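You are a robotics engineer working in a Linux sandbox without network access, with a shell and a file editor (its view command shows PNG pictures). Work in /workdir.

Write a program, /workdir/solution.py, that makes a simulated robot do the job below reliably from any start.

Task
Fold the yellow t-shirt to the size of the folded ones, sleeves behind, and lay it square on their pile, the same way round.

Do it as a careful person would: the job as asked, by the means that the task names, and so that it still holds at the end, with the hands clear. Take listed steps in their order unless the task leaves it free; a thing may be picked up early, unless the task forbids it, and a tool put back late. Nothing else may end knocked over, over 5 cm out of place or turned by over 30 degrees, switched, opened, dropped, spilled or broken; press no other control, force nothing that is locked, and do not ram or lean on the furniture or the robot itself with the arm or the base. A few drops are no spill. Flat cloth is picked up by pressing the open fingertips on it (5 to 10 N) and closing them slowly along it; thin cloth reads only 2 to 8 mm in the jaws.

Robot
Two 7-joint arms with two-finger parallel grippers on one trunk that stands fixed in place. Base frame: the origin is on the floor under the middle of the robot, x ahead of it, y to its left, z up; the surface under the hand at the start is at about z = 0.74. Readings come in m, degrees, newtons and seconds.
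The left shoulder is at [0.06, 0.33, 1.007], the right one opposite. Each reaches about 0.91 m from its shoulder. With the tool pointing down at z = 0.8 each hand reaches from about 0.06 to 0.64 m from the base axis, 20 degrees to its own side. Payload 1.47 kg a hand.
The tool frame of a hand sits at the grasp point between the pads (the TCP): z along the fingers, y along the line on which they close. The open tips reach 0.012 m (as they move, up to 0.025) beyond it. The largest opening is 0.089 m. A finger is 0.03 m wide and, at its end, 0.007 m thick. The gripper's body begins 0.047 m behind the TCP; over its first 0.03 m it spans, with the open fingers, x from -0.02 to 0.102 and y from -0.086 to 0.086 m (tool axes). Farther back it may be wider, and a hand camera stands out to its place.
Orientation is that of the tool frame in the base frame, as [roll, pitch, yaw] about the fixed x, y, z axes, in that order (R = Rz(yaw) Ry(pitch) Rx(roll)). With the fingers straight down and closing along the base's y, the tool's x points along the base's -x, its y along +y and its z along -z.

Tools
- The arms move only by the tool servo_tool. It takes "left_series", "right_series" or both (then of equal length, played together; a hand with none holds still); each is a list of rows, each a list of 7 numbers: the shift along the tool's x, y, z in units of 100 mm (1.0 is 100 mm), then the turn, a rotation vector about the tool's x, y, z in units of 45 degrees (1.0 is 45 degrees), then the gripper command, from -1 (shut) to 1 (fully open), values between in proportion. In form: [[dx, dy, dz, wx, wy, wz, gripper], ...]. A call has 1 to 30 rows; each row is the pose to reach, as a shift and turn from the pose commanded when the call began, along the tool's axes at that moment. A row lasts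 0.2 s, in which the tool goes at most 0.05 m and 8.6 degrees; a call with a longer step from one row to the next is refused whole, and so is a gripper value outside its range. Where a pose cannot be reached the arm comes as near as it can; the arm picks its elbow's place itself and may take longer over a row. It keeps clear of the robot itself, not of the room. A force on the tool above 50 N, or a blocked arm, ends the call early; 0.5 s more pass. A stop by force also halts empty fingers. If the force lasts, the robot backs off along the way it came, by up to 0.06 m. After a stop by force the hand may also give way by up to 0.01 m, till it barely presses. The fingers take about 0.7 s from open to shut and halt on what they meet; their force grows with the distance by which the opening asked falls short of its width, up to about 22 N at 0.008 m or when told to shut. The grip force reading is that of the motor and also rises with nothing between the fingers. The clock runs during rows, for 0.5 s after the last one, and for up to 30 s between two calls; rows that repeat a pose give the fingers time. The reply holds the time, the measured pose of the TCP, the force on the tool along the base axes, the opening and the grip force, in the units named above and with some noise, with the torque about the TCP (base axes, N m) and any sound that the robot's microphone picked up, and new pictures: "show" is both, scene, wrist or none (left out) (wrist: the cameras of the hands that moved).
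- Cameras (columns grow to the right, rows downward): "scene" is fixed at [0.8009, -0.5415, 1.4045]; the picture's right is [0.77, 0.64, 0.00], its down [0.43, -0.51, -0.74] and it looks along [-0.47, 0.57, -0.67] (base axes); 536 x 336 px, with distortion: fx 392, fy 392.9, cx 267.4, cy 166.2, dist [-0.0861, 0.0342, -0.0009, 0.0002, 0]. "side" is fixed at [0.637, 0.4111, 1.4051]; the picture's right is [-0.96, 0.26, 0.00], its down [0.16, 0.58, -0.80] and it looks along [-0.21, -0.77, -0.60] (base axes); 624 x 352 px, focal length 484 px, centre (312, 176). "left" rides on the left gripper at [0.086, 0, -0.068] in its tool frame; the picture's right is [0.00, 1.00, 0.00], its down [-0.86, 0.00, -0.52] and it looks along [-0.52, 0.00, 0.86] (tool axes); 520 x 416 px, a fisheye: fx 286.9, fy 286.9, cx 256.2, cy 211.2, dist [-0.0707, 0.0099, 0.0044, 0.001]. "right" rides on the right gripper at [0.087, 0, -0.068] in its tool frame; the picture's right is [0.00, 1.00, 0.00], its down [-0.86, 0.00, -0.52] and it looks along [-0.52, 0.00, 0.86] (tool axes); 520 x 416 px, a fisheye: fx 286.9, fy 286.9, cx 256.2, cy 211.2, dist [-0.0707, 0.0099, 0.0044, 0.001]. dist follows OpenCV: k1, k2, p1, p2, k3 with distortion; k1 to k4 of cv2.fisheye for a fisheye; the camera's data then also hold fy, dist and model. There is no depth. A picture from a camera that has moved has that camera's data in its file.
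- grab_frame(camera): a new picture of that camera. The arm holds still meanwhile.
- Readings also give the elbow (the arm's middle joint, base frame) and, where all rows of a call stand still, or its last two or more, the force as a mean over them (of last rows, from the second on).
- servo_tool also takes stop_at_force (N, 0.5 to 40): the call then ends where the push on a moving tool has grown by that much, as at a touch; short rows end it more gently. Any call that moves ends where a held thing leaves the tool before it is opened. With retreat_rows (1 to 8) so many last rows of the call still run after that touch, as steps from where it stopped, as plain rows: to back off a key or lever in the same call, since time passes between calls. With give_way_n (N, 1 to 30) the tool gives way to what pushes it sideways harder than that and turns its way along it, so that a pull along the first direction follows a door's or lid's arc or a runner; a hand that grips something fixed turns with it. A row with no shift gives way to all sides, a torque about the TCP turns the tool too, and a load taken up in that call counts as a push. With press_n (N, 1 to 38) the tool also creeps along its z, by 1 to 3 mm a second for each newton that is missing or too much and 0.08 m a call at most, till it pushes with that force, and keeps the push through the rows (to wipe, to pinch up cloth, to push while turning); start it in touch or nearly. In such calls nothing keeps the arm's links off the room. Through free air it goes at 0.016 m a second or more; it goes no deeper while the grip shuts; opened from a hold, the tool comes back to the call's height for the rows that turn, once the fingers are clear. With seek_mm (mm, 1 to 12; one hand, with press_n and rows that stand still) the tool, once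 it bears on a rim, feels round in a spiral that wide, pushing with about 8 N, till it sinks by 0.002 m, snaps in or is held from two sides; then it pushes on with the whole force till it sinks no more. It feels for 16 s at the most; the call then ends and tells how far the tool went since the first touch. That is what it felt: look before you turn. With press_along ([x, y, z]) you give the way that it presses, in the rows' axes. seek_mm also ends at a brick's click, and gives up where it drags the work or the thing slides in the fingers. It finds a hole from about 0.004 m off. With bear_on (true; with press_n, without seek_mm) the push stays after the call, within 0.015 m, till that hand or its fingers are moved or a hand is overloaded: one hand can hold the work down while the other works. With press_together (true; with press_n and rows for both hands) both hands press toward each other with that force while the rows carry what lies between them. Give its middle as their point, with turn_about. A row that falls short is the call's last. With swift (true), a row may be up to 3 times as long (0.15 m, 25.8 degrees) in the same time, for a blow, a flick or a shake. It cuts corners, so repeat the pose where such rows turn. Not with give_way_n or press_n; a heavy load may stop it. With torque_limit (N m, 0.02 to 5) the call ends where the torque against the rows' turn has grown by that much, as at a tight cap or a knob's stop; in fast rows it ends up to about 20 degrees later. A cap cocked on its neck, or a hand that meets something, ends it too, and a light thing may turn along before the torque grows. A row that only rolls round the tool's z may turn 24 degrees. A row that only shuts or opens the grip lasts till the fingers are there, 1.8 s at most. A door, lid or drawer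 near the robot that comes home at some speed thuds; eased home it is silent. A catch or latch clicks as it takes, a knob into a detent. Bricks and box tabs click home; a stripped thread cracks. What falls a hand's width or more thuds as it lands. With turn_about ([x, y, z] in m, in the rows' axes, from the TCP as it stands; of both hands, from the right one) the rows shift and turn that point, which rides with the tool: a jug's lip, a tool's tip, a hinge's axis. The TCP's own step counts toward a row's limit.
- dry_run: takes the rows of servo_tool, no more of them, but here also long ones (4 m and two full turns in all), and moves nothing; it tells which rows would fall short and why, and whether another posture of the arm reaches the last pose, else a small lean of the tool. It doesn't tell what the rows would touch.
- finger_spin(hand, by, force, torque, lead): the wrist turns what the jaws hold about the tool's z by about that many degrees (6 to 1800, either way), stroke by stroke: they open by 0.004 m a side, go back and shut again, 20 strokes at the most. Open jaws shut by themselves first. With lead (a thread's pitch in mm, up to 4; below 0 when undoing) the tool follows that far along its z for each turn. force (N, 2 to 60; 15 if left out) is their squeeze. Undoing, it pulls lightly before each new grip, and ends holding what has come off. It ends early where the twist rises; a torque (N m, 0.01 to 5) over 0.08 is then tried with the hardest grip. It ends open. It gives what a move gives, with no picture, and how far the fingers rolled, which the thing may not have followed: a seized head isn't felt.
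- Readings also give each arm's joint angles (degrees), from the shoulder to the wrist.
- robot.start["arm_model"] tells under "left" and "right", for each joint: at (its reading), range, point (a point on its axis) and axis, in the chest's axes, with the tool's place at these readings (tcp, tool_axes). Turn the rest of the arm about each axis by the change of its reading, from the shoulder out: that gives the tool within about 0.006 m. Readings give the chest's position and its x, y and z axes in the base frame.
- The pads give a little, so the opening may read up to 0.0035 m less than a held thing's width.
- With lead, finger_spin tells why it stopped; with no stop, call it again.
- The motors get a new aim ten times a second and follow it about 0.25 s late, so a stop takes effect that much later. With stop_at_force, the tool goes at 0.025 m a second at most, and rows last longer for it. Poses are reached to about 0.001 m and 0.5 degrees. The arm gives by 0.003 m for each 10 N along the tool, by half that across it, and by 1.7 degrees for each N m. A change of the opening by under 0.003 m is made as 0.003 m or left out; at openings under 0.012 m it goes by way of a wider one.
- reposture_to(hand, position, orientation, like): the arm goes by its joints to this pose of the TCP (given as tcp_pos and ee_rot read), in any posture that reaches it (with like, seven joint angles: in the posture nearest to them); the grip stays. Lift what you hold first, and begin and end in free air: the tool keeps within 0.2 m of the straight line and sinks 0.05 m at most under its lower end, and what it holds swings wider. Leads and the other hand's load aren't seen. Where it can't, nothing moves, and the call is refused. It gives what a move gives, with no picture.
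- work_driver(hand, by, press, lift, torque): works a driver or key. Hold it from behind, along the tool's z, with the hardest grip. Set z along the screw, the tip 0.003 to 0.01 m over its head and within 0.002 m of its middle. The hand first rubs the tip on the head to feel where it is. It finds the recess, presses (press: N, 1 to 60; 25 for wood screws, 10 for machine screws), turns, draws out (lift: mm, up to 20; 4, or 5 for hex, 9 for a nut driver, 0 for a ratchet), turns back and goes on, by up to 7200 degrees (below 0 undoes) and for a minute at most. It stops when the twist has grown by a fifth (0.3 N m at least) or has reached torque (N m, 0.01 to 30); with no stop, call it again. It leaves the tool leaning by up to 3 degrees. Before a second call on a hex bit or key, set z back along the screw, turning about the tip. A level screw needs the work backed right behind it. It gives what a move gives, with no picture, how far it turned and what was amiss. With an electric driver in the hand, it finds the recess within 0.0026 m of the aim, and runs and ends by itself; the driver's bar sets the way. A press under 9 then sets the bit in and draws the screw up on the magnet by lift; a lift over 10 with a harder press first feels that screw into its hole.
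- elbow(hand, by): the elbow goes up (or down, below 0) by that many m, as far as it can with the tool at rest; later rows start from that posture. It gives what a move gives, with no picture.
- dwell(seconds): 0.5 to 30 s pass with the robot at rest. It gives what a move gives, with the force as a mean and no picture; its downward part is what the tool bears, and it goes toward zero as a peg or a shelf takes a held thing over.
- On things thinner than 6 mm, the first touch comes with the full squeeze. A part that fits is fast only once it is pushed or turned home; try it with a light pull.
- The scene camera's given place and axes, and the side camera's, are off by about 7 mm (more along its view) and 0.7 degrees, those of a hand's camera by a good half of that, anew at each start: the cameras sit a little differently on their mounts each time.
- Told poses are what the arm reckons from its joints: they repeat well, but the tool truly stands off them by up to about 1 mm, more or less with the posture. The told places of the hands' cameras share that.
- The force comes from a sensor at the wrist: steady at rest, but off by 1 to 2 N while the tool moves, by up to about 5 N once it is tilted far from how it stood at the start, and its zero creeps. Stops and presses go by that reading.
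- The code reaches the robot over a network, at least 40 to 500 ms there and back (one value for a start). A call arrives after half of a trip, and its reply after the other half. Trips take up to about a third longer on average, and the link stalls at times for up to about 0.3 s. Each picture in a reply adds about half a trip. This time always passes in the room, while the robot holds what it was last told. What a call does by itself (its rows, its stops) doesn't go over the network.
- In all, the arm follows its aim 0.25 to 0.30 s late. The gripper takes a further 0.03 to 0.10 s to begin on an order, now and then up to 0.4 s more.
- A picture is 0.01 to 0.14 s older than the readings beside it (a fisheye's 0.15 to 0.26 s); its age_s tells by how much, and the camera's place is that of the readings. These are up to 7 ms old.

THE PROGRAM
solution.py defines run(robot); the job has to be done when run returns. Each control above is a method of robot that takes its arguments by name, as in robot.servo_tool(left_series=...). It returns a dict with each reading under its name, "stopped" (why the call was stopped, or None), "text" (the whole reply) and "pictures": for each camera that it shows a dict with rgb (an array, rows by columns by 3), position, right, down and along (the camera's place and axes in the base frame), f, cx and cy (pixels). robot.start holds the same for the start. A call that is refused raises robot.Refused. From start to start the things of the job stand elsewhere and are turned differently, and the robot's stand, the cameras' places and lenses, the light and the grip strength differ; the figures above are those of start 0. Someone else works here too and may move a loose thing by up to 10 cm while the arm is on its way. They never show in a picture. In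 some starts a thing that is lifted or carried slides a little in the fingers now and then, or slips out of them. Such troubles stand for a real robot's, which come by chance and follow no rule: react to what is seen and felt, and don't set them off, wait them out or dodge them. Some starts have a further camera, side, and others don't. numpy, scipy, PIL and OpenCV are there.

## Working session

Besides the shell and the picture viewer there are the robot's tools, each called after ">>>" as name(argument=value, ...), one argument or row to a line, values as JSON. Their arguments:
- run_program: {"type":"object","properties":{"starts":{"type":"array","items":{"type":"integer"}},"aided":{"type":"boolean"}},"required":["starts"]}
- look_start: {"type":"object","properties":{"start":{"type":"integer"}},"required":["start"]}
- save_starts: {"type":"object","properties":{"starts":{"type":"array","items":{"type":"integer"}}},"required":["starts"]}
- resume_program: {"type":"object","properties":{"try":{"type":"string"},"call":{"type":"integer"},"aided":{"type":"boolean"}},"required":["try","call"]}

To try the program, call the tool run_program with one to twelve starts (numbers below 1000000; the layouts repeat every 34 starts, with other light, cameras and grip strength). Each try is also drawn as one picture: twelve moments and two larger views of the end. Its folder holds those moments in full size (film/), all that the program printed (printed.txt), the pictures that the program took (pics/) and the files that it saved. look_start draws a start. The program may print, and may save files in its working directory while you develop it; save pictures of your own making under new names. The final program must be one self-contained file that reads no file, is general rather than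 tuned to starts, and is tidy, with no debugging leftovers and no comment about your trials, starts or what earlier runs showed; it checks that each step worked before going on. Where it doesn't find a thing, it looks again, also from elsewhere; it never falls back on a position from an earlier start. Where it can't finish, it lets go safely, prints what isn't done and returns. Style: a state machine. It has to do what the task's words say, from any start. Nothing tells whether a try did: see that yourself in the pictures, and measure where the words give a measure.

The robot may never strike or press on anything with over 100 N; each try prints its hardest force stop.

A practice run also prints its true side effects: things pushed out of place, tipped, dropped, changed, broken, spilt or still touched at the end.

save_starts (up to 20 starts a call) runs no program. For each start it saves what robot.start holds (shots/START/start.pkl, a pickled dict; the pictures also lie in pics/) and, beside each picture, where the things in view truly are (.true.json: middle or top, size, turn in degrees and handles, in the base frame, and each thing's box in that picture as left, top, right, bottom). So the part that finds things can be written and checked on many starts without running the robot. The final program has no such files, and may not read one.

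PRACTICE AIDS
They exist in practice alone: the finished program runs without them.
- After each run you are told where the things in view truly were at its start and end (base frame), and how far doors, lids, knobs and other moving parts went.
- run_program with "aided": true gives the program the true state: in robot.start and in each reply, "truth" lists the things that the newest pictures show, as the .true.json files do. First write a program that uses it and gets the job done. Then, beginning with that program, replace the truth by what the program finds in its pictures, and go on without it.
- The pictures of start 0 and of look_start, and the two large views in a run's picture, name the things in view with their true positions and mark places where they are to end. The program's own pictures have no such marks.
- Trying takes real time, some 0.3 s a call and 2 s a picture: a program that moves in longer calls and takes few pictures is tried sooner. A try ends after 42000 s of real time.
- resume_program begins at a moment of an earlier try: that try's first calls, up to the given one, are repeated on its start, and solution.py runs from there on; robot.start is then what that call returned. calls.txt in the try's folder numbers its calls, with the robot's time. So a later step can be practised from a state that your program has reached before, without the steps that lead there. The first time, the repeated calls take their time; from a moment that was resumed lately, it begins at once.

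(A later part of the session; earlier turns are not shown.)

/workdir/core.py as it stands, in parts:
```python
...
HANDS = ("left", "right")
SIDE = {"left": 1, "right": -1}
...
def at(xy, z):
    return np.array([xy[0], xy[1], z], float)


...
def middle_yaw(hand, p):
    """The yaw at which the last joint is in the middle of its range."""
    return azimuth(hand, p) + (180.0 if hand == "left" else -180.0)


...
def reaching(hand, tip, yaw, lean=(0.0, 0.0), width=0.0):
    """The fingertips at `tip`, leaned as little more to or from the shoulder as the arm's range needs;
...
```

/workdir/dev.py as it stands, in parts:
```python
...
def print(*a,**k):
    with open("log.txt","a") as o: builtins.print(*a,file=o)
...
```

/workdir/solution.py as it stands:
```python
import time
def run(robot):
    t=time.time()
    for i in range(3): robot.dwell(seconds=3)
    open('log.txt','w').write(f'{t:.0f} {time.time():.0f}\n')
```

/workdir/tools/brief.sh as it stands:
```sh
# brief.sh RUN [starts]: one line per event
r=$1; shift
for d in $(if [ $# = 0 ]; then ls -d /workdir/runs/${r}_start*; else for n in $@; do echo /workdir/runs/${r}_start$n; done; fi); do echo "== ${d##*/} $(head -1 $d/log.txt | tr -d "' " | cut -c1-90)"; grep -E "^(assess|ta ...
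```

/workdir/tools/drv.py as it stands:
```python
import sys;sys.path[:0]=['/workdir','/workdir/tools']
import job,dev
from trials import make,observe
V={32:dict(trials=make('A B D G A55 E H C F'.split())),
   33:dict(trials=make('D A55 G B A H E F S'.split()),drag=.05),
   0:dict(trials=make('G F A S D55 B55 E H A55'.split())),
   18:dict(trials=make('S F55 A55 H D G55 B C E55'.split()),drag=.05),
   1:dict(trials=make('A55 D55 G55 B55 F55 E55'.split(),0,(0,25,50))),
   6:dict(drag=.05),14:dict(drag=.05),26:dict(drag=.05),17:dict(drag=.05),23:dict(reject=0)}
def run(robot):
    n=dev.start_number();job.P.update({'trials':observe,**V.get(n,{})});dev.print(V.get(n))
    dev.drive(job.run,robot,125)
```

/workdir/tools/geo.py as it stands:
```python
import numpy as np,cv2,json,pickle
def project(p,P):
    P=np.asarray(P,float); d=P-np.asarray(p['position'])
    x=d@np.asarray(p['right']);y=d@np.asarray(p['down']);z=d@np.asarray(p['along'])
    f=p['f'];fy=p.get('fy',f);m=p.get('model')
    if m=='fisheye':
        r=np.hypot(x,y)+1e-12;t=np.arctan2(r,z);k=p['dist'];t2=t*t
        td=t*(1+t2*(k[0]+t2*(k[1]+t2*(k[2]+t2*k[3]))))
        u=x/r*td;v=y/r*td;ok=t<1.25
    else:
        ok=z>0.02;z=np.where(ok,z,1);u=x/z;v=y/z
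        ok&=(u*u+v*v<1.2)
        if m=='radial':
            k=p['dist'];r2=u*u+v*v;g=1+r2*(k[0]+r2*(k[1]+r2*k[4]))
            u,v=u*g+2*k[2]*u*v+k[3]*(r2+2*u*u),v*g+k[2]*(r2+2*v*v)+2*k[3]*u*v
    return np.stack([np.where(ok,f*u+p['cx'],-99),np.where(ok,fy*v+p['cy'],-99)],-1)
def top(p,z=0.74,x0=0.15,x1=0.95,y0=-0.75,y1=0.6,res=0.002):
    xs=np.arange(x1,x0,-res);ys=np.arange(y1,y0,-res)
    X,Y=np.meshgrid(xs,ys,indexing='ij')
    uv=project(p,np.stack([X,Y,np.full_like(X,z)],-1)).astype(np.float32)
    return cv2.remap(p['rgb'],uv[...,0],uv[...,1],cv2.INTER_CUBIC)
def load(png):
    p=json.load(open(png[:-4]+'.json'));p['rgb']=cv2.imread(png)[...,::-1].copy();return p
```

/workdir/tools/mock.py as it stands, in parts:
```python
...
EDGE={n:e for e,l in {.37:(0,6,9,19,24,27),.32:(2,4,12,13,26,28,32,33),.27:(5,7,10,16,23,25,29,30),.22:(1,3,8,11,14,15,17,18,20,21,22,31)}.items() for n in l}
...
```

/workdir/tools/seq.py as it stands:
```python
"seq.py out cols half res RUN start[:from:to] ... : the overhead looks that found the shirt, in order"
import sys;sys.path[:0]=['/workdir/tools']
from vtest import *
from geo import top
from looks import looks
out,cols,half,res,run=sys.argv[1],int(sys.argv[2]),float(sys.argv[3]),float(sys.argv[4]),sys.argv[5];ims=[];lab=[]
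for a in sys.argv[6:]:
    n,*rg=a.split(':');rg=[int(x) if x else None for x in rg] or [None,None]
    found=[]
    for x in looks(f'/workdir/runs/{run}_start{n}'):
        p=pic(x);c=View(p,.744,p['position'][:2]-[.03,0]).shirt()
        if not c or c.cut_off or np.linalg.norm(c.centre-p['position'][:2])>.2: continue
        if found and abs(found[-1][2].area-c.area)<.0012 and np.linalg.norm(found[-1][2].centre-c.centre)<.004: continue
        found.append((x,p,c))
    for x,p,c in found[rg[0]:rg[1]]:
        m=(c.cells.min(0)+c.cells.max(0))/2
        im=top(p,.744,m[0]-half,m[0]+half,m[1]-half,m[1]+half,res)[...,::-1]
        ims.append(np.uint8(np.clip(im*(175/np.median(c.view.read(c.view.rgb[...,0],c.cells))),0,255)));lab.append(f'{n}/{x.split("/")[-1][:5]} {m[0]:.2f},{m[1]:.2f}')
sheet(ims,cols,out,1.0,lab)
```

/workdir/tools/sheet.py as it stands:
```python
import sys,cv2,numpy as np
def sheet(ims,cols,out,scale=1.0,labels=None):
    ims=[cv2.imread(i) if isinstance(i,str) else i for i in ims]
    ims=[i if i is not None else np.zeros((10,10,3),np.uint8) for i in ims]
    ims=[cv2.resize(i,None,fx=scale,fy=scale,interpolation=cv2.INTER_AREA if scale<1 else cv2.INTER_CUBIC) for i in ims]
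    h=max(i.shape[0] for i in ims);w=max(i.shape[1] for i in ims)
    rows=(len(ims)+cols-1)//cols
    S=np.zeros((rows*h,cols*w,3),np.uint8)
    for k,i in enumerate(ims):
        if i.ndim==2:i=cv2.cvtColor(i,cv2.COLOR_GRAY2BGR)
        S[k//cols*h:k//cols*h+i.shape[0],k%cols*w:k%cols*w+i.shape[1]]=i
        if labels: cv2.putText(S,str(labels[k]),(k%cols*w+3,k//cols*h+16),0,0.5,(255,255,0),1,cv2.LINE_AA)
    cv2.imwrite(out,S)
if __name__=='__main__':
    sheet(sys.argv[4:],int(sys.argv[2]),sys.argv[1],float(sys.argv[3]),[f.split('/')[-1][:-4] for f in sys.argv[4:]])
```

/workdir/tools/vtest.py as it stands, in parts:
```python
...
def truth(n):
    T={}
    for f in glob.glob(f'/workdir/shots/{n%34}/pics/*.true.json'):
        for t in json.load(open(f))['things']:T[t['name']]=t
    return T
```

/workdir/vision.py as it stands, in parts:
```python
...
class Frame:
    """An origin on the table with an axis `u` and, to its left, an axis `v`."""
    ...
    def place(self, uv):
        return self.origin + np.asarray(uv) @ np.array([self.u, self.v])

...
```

```bash
cd /workdir && cp tools/drv.py solution.py && bash tools/brief.sh 011 | cut -c1-1100
```

```text
== 011_start0 {trials:<functionmake.<locals>.trialsat0x7f13e1af1620>}
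A .31 [.701 -.111] -164 False False len .0 a .0346|taut corners .273|A .52 [.334 -.065] 1 True True len .207 a .0848|taut sleeves .457|A .52 [.328 -.164] 0 True True len .306 a .113|taut turn .307|A .66 [.747 -.123] -176 False False len .318 a .1023|taut hem .32|A .94 [.79 -.052] -165 False False len .311 a .1417|strip [-.003 -.22] [.433 .204]|strip [-.013 -.083] [.432 .204]|strip [-.012 -.096] [.431 .141]|strip [-.012 -.095] [.433 .086]|packet [.224 .19] [.208 -.094] [.432 .096]|note G rows 3 t 1.80 True u .049 h .06 lean [26, 65] hemL [.033, .005] hemR [.045, .005] neck [.067, -.035]|note F rows 3 t 1.70 True u .039 h .059 lean [25, 63] hemL [.068, .005] hemR [.075, -.01] neck [.115, -.057]|note A rows 4 t 2.00 True u .038 h .059 lean [25, 63] hemL [.007, .005] hemR [.031, .01] neck [.049, .005]|note S rows 5 t 1.80 True u .038 h .059 lean [25, 63] hemL [.026, .005] hemR [.032, .015] neck [.063, .005]|note D55 rows 6 t 2.20 True u .038 h .062 lean [52, 63] hemL [.094, -.05] hemR [.089, -.056] neck [.124, -.057]|note B55 rows 5 t 2.30 True u .039 h .06 lean [52, 63] hemL [.013, .005
== 011_start1 {trials:<functionmake.<locals>.trialsat0x7f4f54215760>}
A .3 [.547 -.148] -171 False False len .0 a .0346|taut corners .272|A .62 [.596 -.145] 156 True True len .292 a .105|taut turn .308|A .68 [.474 .023] -90 False False len .303 a .1074|taut hem .316|A .97 [.721 -.139] -181 False False len .316 a .1426|strip [-.003 -.224] [.438 .202]|strip [-.01 -.087] [.437 .203]|strip [-.01 -.087] [.435 .077]|packet [.218 .168] [.214 -.089] [.432 .079]|note hang0 u -.0 h .22 lean [10, 14] hemL [-.026, .032] hemR [-.032, .043] neck [.037, .013]|note hang25 u .0 h .223 lean [27, 27] hemL [-.006, .032] hemR [-.018, .041] neck [.035, .013]|note hang50 u -.0 h .225 lean [51, 51] hemL [.002, .033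] hemR [-.011, .042] neck [.044, .018]|note A55 rows 4 t 2.60 True u -.03 h .059 lean [42, 51] hemL [.023, .013] hemR [.024, .02] neck [.036, .013]|note D55 rows 6 t 2.60 True u -.03 h .06 lean [42, 52] hemL [.029, .013] hemR [.018, .013] neck [.094, .013]|TROUBLE carry: stopped in row 9 (left hand): the arm was blocked (arm near the other arm); the commanded pose is now the meas|packet [.169 .187] [.276 -.404] [.445 -.217]|A .41 [.466 -.17] -12 True True len .0 a .
== 011_start14 {drag:0.05}
A .31 [.538 .026] -177 False False len .0 a .0353|taut corners .272|A .64 [.597 -.044] 162 True True len .309 a .1012|taut turn .315|A .7 [.471 .084] -85 False False len .313 a .1121|taut hem .317|A .96 [.711 -.06] 178 False False len .309 a .1423|strip [-.007 -.217] [.436 .211]|strip [-.012 -.097] [.435 .21]|strip [-.014 -.096] [.435 .077]|packet [.218 .171] [.214 -.095] [.433 .076]|note start u .16 h .222 lean [27, 26] hemL [-.017, .036] hemR [-.02, .029] neck [.028, .016]|result [-.028 -.01] [-.012 -.013] (-.7, ([.237, .182]))|
== 011_start17 {drag:0.05}
A .3 [.548 .14] -168 False False len .179 a .0341|taut corners .278|A .58 [.598 -.02] 163 True True len .288 a .094|taut turn .304|A .57 [.469 .261] -86 False False len .301 a .1166|taut hem .308|A .89 [.728 .007] 180 False False len .308 a .1367|strip [-.004 -.213] [.434 .204]|strip [-.01 -.096] [.433 .202]|TROUBLE fold_side: a hand did not arrive|strip [-.015 -.092] [.432 .209]|strip [-.015 -.09] [.428 .088]|packet [.215 .172] [.212 -.091] [.426 .081]|note start u .159 h .218 lean [27, 60] hemL [-.004, .035] hemR [-.004, .046] neck [.037, .018]|result [-.006 .005] [-. .016] (3.5, ([.224, .197]))|
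== 011_start18 {trials:<functionmake.<locals>.trialsat0x7fc1ee2dd6c0>,drag:0.05}
A .3 [.58 .164] -154 False False len .0 a .0344|taut corners .267|A .56 [.258 .028] -5 True True len .276 a .0935|taut turn .284|A .43 [.446 -.163] 68 False False len .284 a .0994|taut hem .329|A .89 [.711 .007] -181 False False len .302 a .1246|strip [-.001 -.17] [.433 .195]|strip [-.007 -.096] [.433 .194]|strip [-.016 -.105] [.435 .08]|packet [.215 .187] [.214 -.1] [.429 .087]|note S rows 5 t 2.30 True u .041 h .06 lean [25, 65] hemL [.028, .011] hemR [.02, .011] neck [.094, -.052]|note F55 rows 3 t 2.00 True u .04 h .062 lean [52, 65] hemL [.061, .01] hemR [.056, .01] neck [.124, -.051]|note A55 rows 4 t 2.70 True u .04 h .062 lean [51, 64] hemL [.06, .001] hemR [.057, .011] neck [.112, -.051]|note H rows 4 t 2.90 True u .01 h .059 lean [23, 60] hemL [.028, .01] hemR [.055, .011] neck [.112, -.015]|note D rows 6 t 2.50 True u .039 h .06 lean [25, 66] hemL [.083, -.013] hemR [.084, -.049] neck [.14, -.051]|note G55 rows 3 t 4.50 True u .05 h .061 lean [53, 66] hemL [-.016, .011] hemR [-.049, .011] neck [-.019, .011]|note B rows 5 t 2.50 True u .039 h .059 lean [25, 65] hemL [.017, 
== 011_start23 {reject:0}
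A .3 [.581 .053] -181 False False len .0 a .0337|taut corners .267|A .63 [.614 -.037] 165 True True len .199 a .096|taut sleeves .3|A .83 [.641 -.097] 159 True True len .312 a .1176|taut turn .31|A .72 [.466 .123] -83 False False len .307 a .1138|taut hem .316|A .93 [.728 -.051] -180 False False len .319 a .1404|strip [-.003 -.209] [.439 .207]|strip [-.013 -.081] [.437 .205]|strip [-.011 -.094] [.435 .08]|packet [.216 .17] [.219 -.09] [.435 .08]|A .34 [.332 -.203] 22 False False len .0 a .0328|A .47 [.498 -.275] 128 True True len .28 a .0432|A .37 [.548 .059] -132 True True len .228 a .0566|taut corners .49|A .57 [.447 .05] -109 True True len .0 a .0936|taut corners .467|A .67 [.448 .082] -90 False False len .304 a .104|taut hem .313|A .86 [.73 -.039] -181 False False len .32 a .1374|strip [-.003 -.196] [.428 .203]|strip [-.008 -.073] [.428 .203]|TIME UP|
== 011_start26 {drag:0.05}
A .31 [.738 -.193] -170 False False len .0 a .0358|taut corners .275|A .45 [.286 -.131] -2 True True len .173 a .0908|taut sleeves .301|A .76 [.71 -.222] 161 True True len .319 a .1205|taut turn .326|A .4 [.719 -.112] -168 False False len .32 a .0853|taut hem .328|A .95 [.743 -.129] -166 False False len .322 a .1413|strip [-.007 -.216] [.441 .2]|TROUBLE fold_side: stopped in row 4 (left hand): the force on the tool passed its limit at 98 N (the readings are from after |strip [-.004 -.219] [.443 .2]|strip [-.016 -.082] [.439 .198]|strip [-.016 -.087] [.442 .135]|strip [-.014 -.085] [.443 .097]|packet [.237 .197] [.203 -.087] [.44 .11]|note start u .16 h .239 lean [27, 31] hemL [-.019, .035] hemR [-.018, .064] neck [.001, .014]|result [.01 -.013] [.017 .043] (3.0, ([.225, .244]))|
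== 011_start27 None
A .3 [.696 -.106] -186 False False len .0 a .0329|taut corners .26|A .32 [.337 -.132] -7 True True len .21 a .0795|taut sleeves .383|A .63 [.397 -.179] 5 True True len .281 a .0847|taut turn .296|A .44 [.418 -.093] 1 False False len .309 a .078|taut hem .316|A .93 [.787 -.033] -163 False False len .313 a .1304|strip [.001 -.193] [.427 .203]|strip [-.01 -.093] [.427 .202]|strip [-.006 -.098] [.426 .149]|strip [-.008 -.098] [.426 .088]|packet [.221 .187] [.203 -.096] [.424 .091]|note start u .158 h .225 lean [27, 52] hemL [-.01, .046] hemR [.004, .061] neck [.023, .015]|result [.005 -.005] [.007 .012] (-.2, ([.218, .2]))|
== 011_start30 None
A .3 [.732 -.244] -172 False False len .0 a .0351|taut corners .278|A .71 [.662 -.26] 163 True True len .298 a .099|taut turn .299|A .4 [.416 -.21] -7 False False len .32 a .0685|A .34 [.692 -.13] -153 False False len .0 a .0539|A .38 [.51 -.448] 61 True True len .153 a .0618|taut corners .508|A .54 [.493 -.169] -112 False False len .216 a .0773|taut hem .363|A .74 [.541 -.01] -88 True False len .266 a .1381|TROUBLE lay_by_sleeves: the arms cannot take the shirt up by these corners|taut corners .509|A .56 [.493 -.171] -106 True True len .0 a .0935|taut corners .408|A .73 [.449 -.072] -98 False False len .239 a .1047|TROUBLE lay_by_sleeves: the arms cannot take the shirt up by these corners|taut corners .494|A .51 [.437 -.124] -93 False False len .0 a .0858|taut corners .483|A .7 [.498 -.137] -92 False False len .303 a .1039|taut hem .319|A .97 [.719 -.172] -165 False False len .311 a .1394|strip [-.008 -.2] [.434 .193]|strip [-.012 -.08] [.433 .191]|strip [-.014 -.08] [.434 .155]|TIME UP|
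== 011_start32 {trials:<functionmake.<locals>.trialsat0x7f011523ba60>}
A .3 [.694 .194] -183 False False len .182 a .0344|taut corners .278|A .54 [.66 .004] 183 True True len .297 a .0966|taut turn .31|A .49 [.47 .126] -86 False False len .312 a .1137|taut hem .326|A .96 [.72 .053] -181 False False len .312 a .1407|strip [-.003 -.211] [.44 .201]|strip [-.012 -.086] [.439 .204]|strip [-.011 -.091] [.436 .079]|packet [.216 .167] [.225 -.087] [.441 .08]|TROUBLE carry: the arms cannot carry the packet to the pile|A .38 [.413 .001] 6 True True len .0 a .0618|taut corners .435|A .44 [.435 .184] -105 True True len .165 a .08|taut hem .224|A .66 [.314 .023] 10 False False len .231 a .1141|taut sleeves .481|A .69 [.624 .012] -180 False False len .299 a .112|taut hem .308|A .95 [.731 .046] 178 False False len .314 a .1367|strip [-.005 -.189] [.432 .188]|strip [-.01 -.085] [.432 .189]|strip [-.008 -.087] [.433 .079]|packet [.213 .161] [.214 -.085] [.428 .076]|TROUBLE carry: the arms cannot carry the packet to the pile|A .3 [.343 .123] -19 False False len .0 a .0306|TIME UP|
== 011_start33 {trials:<functionmake.<locals>.trialsat0x7f228afd1300>,drag:0.05}
A .3 [.635 .113] -189 False False len .0 a .0344|taut corners .273|A .64 [.672 -.038] 161 True True len .291 a .0956|taut turn .308|A .51 [.521 .156] -89 False False len .308 a .1111|taut hem .319|A .9 [.773 -.012] -178 False False len .299 a .1347|strip [-.003 -.209] [.439 .178]|strip [-.005 -.088] [.439 .178]|TROUBLE fold_side: a hand did not arrive|strip [-.005 -.088] [.436 .082]|packet [.217 .171] [.217 -.086] [.434 .085]|note D rows 6 t 2.20 True u -.0 h .061 lean [25, 66] hemL [.088, .009] hemR [.101, .01] neck [.144, -.049]|note A55 rows 4 t 1.90 True u -.001 h .063 lean [52, 66] hemL [.056, .009] hemR [.05, .009] neck [.107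, .01]|note G rows 3 t 1.70 True u .01 h .063 lean [26, 69] hemL [.003, .009] hemR [-.0, .009] neck [.008, .009]|note B rows 5 t 2.10 True u -.001 h .059 lean [25, 66] hemL [.054, .009] hemR [.018, .011] neck [.093, .009]|note A rows 4 t 2.40 True u -.001 h .06 lean [25, 66] hemL [.062, .009] hemR [.038, .009] neck [.118, -.0]|note H rows 4 t 1.90 True u -.031 h .061 lean [23, 61] hemL [.086, .009] hemR [.062, .009] neck [.157, .006]|note E rows 6 t 2.60 Tr
== 011_start6 {drag:0.05}
A .3 [.698 -.002] -179 False False len .0 a .0349|taut corners .27|A .51 [.324 .] 1 True True len .263 a .0928|taut sleeves .414|A .44 [.303 -.082] 8 True True len .312 a .103|taut turn .31|A .64 [.729 -.142] -180 False False len .304 a .0969|taut hem .316|A .97 [.789 -.015] -174 False False len .314 a .1437|strip [-.006 -.225] [.439 .205]|strip [-.015 -.079] [.436 .205]|strip [-.012 -.082] [.439 .15]|strip [-.011 -.08] [.436 .088]|packet [.228 .187] [.209 -.088] [.434 .099]|note start u .16 h .233 lean [27, 47] hemL [-.004, .029] hemR [-.017, .075] neck [.035, .026]|result [.004 -.01] [.022 .023] (3.7, ([.24 , .215]))|
```

View /workdir/runs/011_start1/film.png

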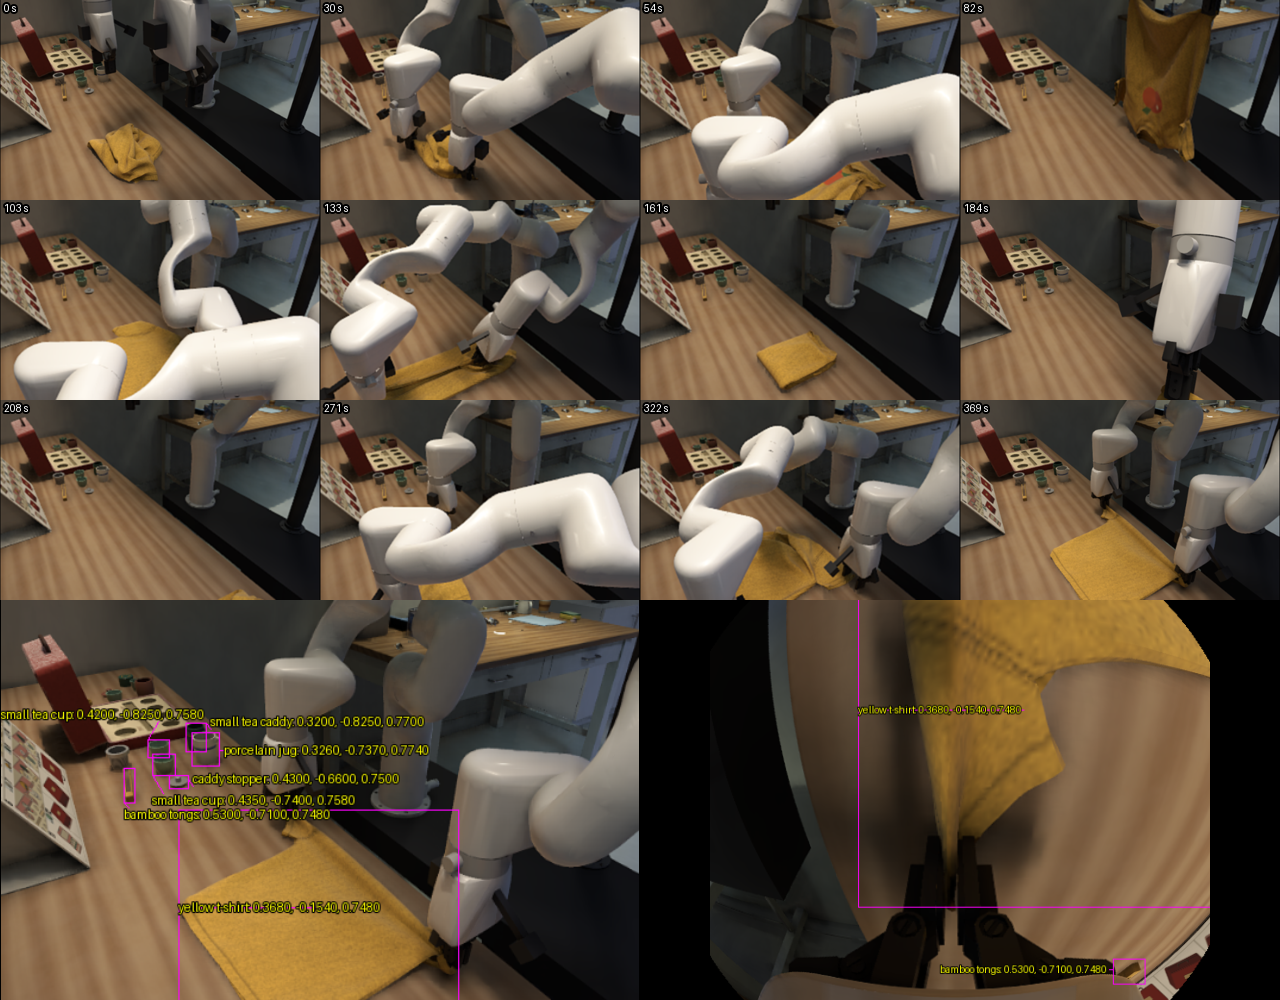

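```bash
cd /workdir && python3 tools/seq.py v/a.png 6 0.27 0.0022 011 6:-6: 27:-6: 14:-6: 0:-6: 2>&1 | tail -3; cat tools/looks.py; cat tools/vtest.py; cat tools/crop.py
```

```text
"looks.py run_dir... : prints the pictures taken from over the shirt (camera looking along -x slightly, high)"
import sys,glob,json,numpy as np
def looks(d,zmin=1.0):
    out=[]
    for f in sorted(glob.glob(d+'/pics/*_left.json')+glob.glob(d+'/pics/*_right.json')):
        p=json.load(open(f));a=np.array(p['along']);pos=np.array(p['position'])
        if int(f.split('/')[-1][:3])>8 and pos[2]>zmin and abs(a[1])<.03 and -.47<a[0]<-.2 and pos[0]>.41 and abs(p['right'][1]+1)<.01: out.append(f[:-5]+'.png')
    return out
if __name__=='__main__':
    for d in sys.argv[1:]: print(*looks(d))
import sys;sys.path[:0]=['/workdir/tools','/workdir']
from geo import load;from sheet import sheet
from vision import *
import glob,pickle,json,time
def pic(f,cal=True):
    p=load(f)
    for k in('position','right','down','along','dist'):p[k]=np.array(p[k])
    if cal:
        p['table colour']=table_colour(load(sorted(glob.glob(f.rsplit('/',1)[0]+'/*_'+f.rsplit('_',1)[1]))[1]))
        e=mount_error(pic(f.rsplit('/',1)[0]+'/000_'+f.rsplit('_',1)[1],False));p['position']=p['position']+e[0]*p['right']+e[1]*p['down']
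    return p
def canvas(v): return np.ascontiguousarray(v.rgb[::-1,::-1,::-1].clip(0,255).astype(np.uint8))
def px(v,xy):
    c=(np.atleast_2d(xy)-v.low)/v.cell;return np.int32((v.xy.shape[0]-1-c[:,::-1]).round())
def line(im,v,xy,col,closed=True): cv2.polylines(im,[px(v,xy)],closed,col,1)
def truth(n):
    T={}
    for f in glob.glob(f'/workdir/shots/{n%34}/pics/*.true.json'):
        for t in json.load(open(f))['things']:T[t['name']]=t
    return T
"crop.py out cols size zoom files... : crops round the yellow in fixed-camera pictures"
import sys;sys.path[:0]=['/workdir/tools']
import cv2,numpy as np
from sheet import sheet
out,cols,size,zoom=sys.argv[1],int(sys.argv[2]),int(sys.argv[3]),float(sys.argv[4]);ims=[];lab=[]
for f in sys.argv[5:]:
    im=cv2.imread(f);b,g,r=np.moveaxis(cv2.GaussianBlur(im,(0,0),1.5).astype(float)+3,2,0)
    m=((b/g<.45)&(r/g<1.7)&(r>g)&(g>25)).astype(np.uint8);n,l,s,c=cv2.connectedComponentsWithStats(m)
    c=c[1+np.argmax(s[1:,4])] if n>1 else np.array(im.shape[1::-1])/2
    x=int(np.clip(c[0]-size/2,0,im.shape[1]-size));y=int(np.clip(c[1]-size/2,0,im.shape[0]-size))
    im=im[y:y+size,x:x+size];ims.append(np.uint8(255*np.clip(im/np.percentile(im,97),0,1)**.8));lab.append(f.split('runs/')[-1].replace('_start','.').replace('/pics','')[:-4])
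sheet(ims,cols,out,zoom,lab)
```

View /workdir/v/a.png

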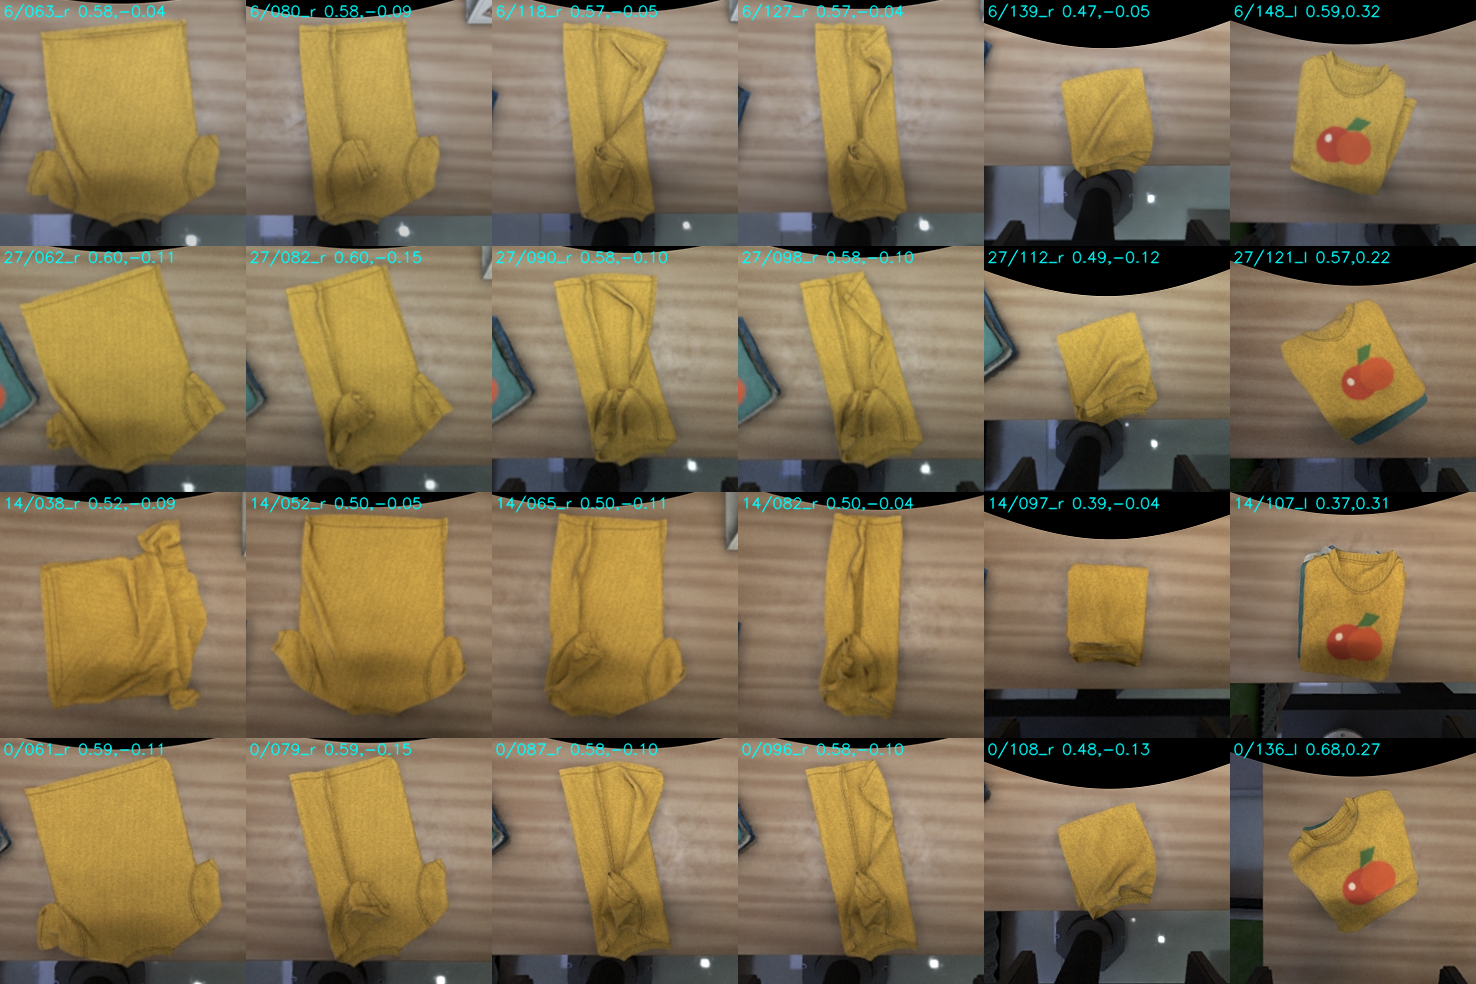

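```bash
cd /workdir && cat > /tmp/far.py <<'E'
import sys;sys.path[:0]=['/workdir/tools','/workdir']
from vtest import *
from mock import EDGE
rows=[]
for n in range(34):
    T=truth(n);t=T['folded teal t-shirt'];pile=Frame(t['centre'][:2],t['yaw']+90)
    out=[]
    for H in (.22,.12,.03):
      far=None
      for u in np.arange(.25,-.2,-.005):
        ok=all(reaching(h,at(pile.place([u,SIDE[h]*.065]),.802+H),middle_yaw(h,pile.origin),pile.u*25-SIDE[h]*pile.v*10) for h in HANDS)
        if ok: far=u;break
      out.append(far)
    rows.append((out[0],n,EDGE[n],np.round(pile.origin,2).tolist(),round(pile.angle),np.round(out,3).tolist(),round(T.get('caddy stopper',{'centre':[0,-.7]})['centre'][1],2)))
for r in sorted(rows): print(*r[1:])
E
python3 /tmp/far.py; grep -n "dry:" runs/011_start32/log.txt | sed -n 1,200p | tail -14 | cut -c1-330
```

```text
32 0.32 [0.59, 0.51] 28 [-0.045, -0.05, -0.06] -0.7
33 0.32 [0.67, 0.39] -1 [0.035, 0.035, 0.015] -0.46
0 0.37 [0.68, 0.26] 31 [0.075, 0.07, 0.06] -0.7
18 0.22 [0.52, 0.41] 34 [0.075, 0.07, 0.06] -0.7
13 0.32 [0.66, 0.32] -4 [0.11, 0.105, 0.09] -0.56
24 0.37 [0.64, 0.26] 20 [0.125, 0.125, 0.11] -0.66
23 0.27 [0.56, 0.32] 26 [0.13, 0.13, 0.115] -0.51
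15 0.22 [0.51, 0.34] 30 [0.15, 0.15, 0.135] -0.7
19 0.37 [0.54, 0.36] 12 [0.15, 0.15, 0.135] -0.7
17 0.22 [0.52, 0.37] 2 [0.19, 0.19, 0.175] -0.46
27 0.37 [0.57, 0.2] 31 [0.195, 0.19, 0.18] -0.61
25 0.27 [0.61, 0.38] -22 [0.2, 0.2, 0.175] -0.7
10 0.27 [0.5, 0.27] 31 [0.205, 0.2, 0.19] -0.7
1 0.22 [0.5, 0.25] 18 [0.245, 0.24, 0.23] -0.66
2 0.32 [0.55, 0.17] 22 [0.25, 0.245, 0.235] -0.7
3 0.22 [0.56, 0.34] -23 [0.25, 0.25, 0.25] -0.56
4 0.32 [0.56, 0.23] -21 [0.25, 0.25, 0.25] -0.7
5 0.27 [0.48, 0.29] 9 [0.25, 0.25, 0.25] -0.7
6 0.37 [0.58, 0.32] -15 [0.25, 0.25, 0.24] -0.7
7 0.27 [0.6, 0.18] -3 [0.25, 0.25, 0.25] -0.7
8 0.22 [0.48, 0.18] -16 [0.25, 0.25, 0.25] -0.71
9 0.37 [0.57, 0.3] -15 [0.25, 0.25, 0.25] -0.7
11 0.22 [0.52, 0.42] -27 [0.25, 0.25, 0.25] -0.56
12 0.32 [0.54, 0.31] -9 [0.25, 0.25, 0.25] -0.61
14 0.22 [0.4, 0.32] -6 [0.25, 0.25, 0.25] -0.56
16 0.27 [0.53, 0.18] 7 [0.25, 0.25, 0.25] -0.7
20 0.22 [0.43, 0.28] 13 [0.25, 0.25, 0.25] -0.66
21 0.22 [0.47, 0.42] -22 [0.25, 0.25, 0.25] -0.7
22 0.22 [0.48, 0.27] 1 [0.25, 0.25, 0.25] -0.61
26 0.32 [0.6, 0.14] -4 [0.25, 0.25, 0.25] -0.7
28 0.32 [0.56, 0.23] -7 [0.25, 0.25, 0.25] -0.7
29 0.27 [0.5, 0.15] 29 [0.25, 0.25, 0.25] -0.66
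30 0.27 [0.52, 0.11] -24 [0.25, 0.25, 0.25] -0.7
31 0.22 [0.48, 0.19] -8 [0.25, 0.25, 0.25] -0.76
194:#125 dry: left hand would fall short: row 11, 12 (row 11: the arm would meet the robot's body; short by 0.05 m and 0.0 degrees; another posture of the arm reaches the last pose)
195:#126 dry: left hand would fall short: row 12, 13 (row 12: the arm would meet the robot's body; short by 0.05 m and 0.0 degrees; another posture of the arm reaches the last pose)
196:#127 dry: left hand would fall short: row 10, 11 (row 10: the arm would meet the robot's body; short by 0.051 m and 0.0 degrees; another posture of the arm reaches the last pose)
197:#128 dry: left hand would fall short: row 11, 12 (row 11: the arm would meet the robot's body; short by 0.051 m and 0.0 degrees; another posture of the arm reaches the last pose)
265:#172 dry: left hand would fall short: row 8, 9 (row 8: the arm would meet the other arm; short by 0.012 m and 2.0 degrees; another posture of the arm reaches the last pose)
267:#173 dry: right hand would fall short: row 3, 4, 5, 6, 7, 8, 9, 10, 11, 12, 13, 14 (row 3: joint 7 at its end (1 is at the shoulder); short by 0.031 m and 33.0 degrees; no clear posture reaches the last pose from here; it does with the tool turned by [15.0, -1.0, 0.0] degrees about the base axes)
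268:#174 dry: left hand would fall short: row 9 (row 9: the arm would meet the other arm; short by 0.012 m and 2.0 degrees; another posture of the arm reaches the last pose)
270:#175 dry: right hand would fall short: row 3, 4, 5, 6, 7, 8, 9, 10, 11, 12, 13, 14 (row 3: joint 7 at its end (1 is at the shoulder); short by 0.031 m and 33.0 degrees; no clear posture reaches the last pose from here; it does with the tool turned by [15.0, -1.0, 0.0] degrees about the base axes)
271:#176 dry: right hand would fall short: row 3, 4, 5, 6, 7, 8, 9, 10 (row 3: joint 7 at its end (1 is at the shoulder); short by 0.031 m and 33.0 degrees; another posture of the arm reaches the last pose)
272:#177 dry: right hand would fall short: row 3, 4, 5, 6, 7, 8, 9, 10, 11, 12, 13, 14 (row 3: joint 7 at its end (1 is at the shoulder); short by 0.031 m and 33.0 degrees; no clear posture reaches the last pose from here; it does with the tool turned by [15.0, -1.0, 0.0] degrees about the base axes)
288:#187 dry: left hand would fall short: row 2, 3, 4, 5, 6, 7 (row 2: joint 7 at its end (1 is at the shoulder); short by 0.011 m and 16.0 degrees; another posture of the arm reaches the last pose)
289:#188 dry: left hand would fall short: row 2, 3, 4, 5, 6, 7 (row 2: joint 7 at its end (1 is at the shoulder); short by 0.011 m and 16.0 degrees; another posture of the arm reaches the last pose)
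290:#189 dry: right hand would fall short: row 9, 10, 11, 12, 13, 14 (row 9: joint 7 at its end (1 is at the shoulder); short by 0.031 m and 4.0 degrees; no clear posture reaches the last pose from here; it does with the tool turned by [15.0, 0.0, 0.0] degrees about the base axes)
291:#190 dry: right hand would fall short: row 10, 11, 12, 13, 14 (row 10: joint 7 at its end (1 is at the shoulder); short by 0.03 m and 1.0 degrees; no clear posture reaches the last pose from here; it does with the tool turned by [15.0, 0.0, 0.0] degrees about the base axes)
```

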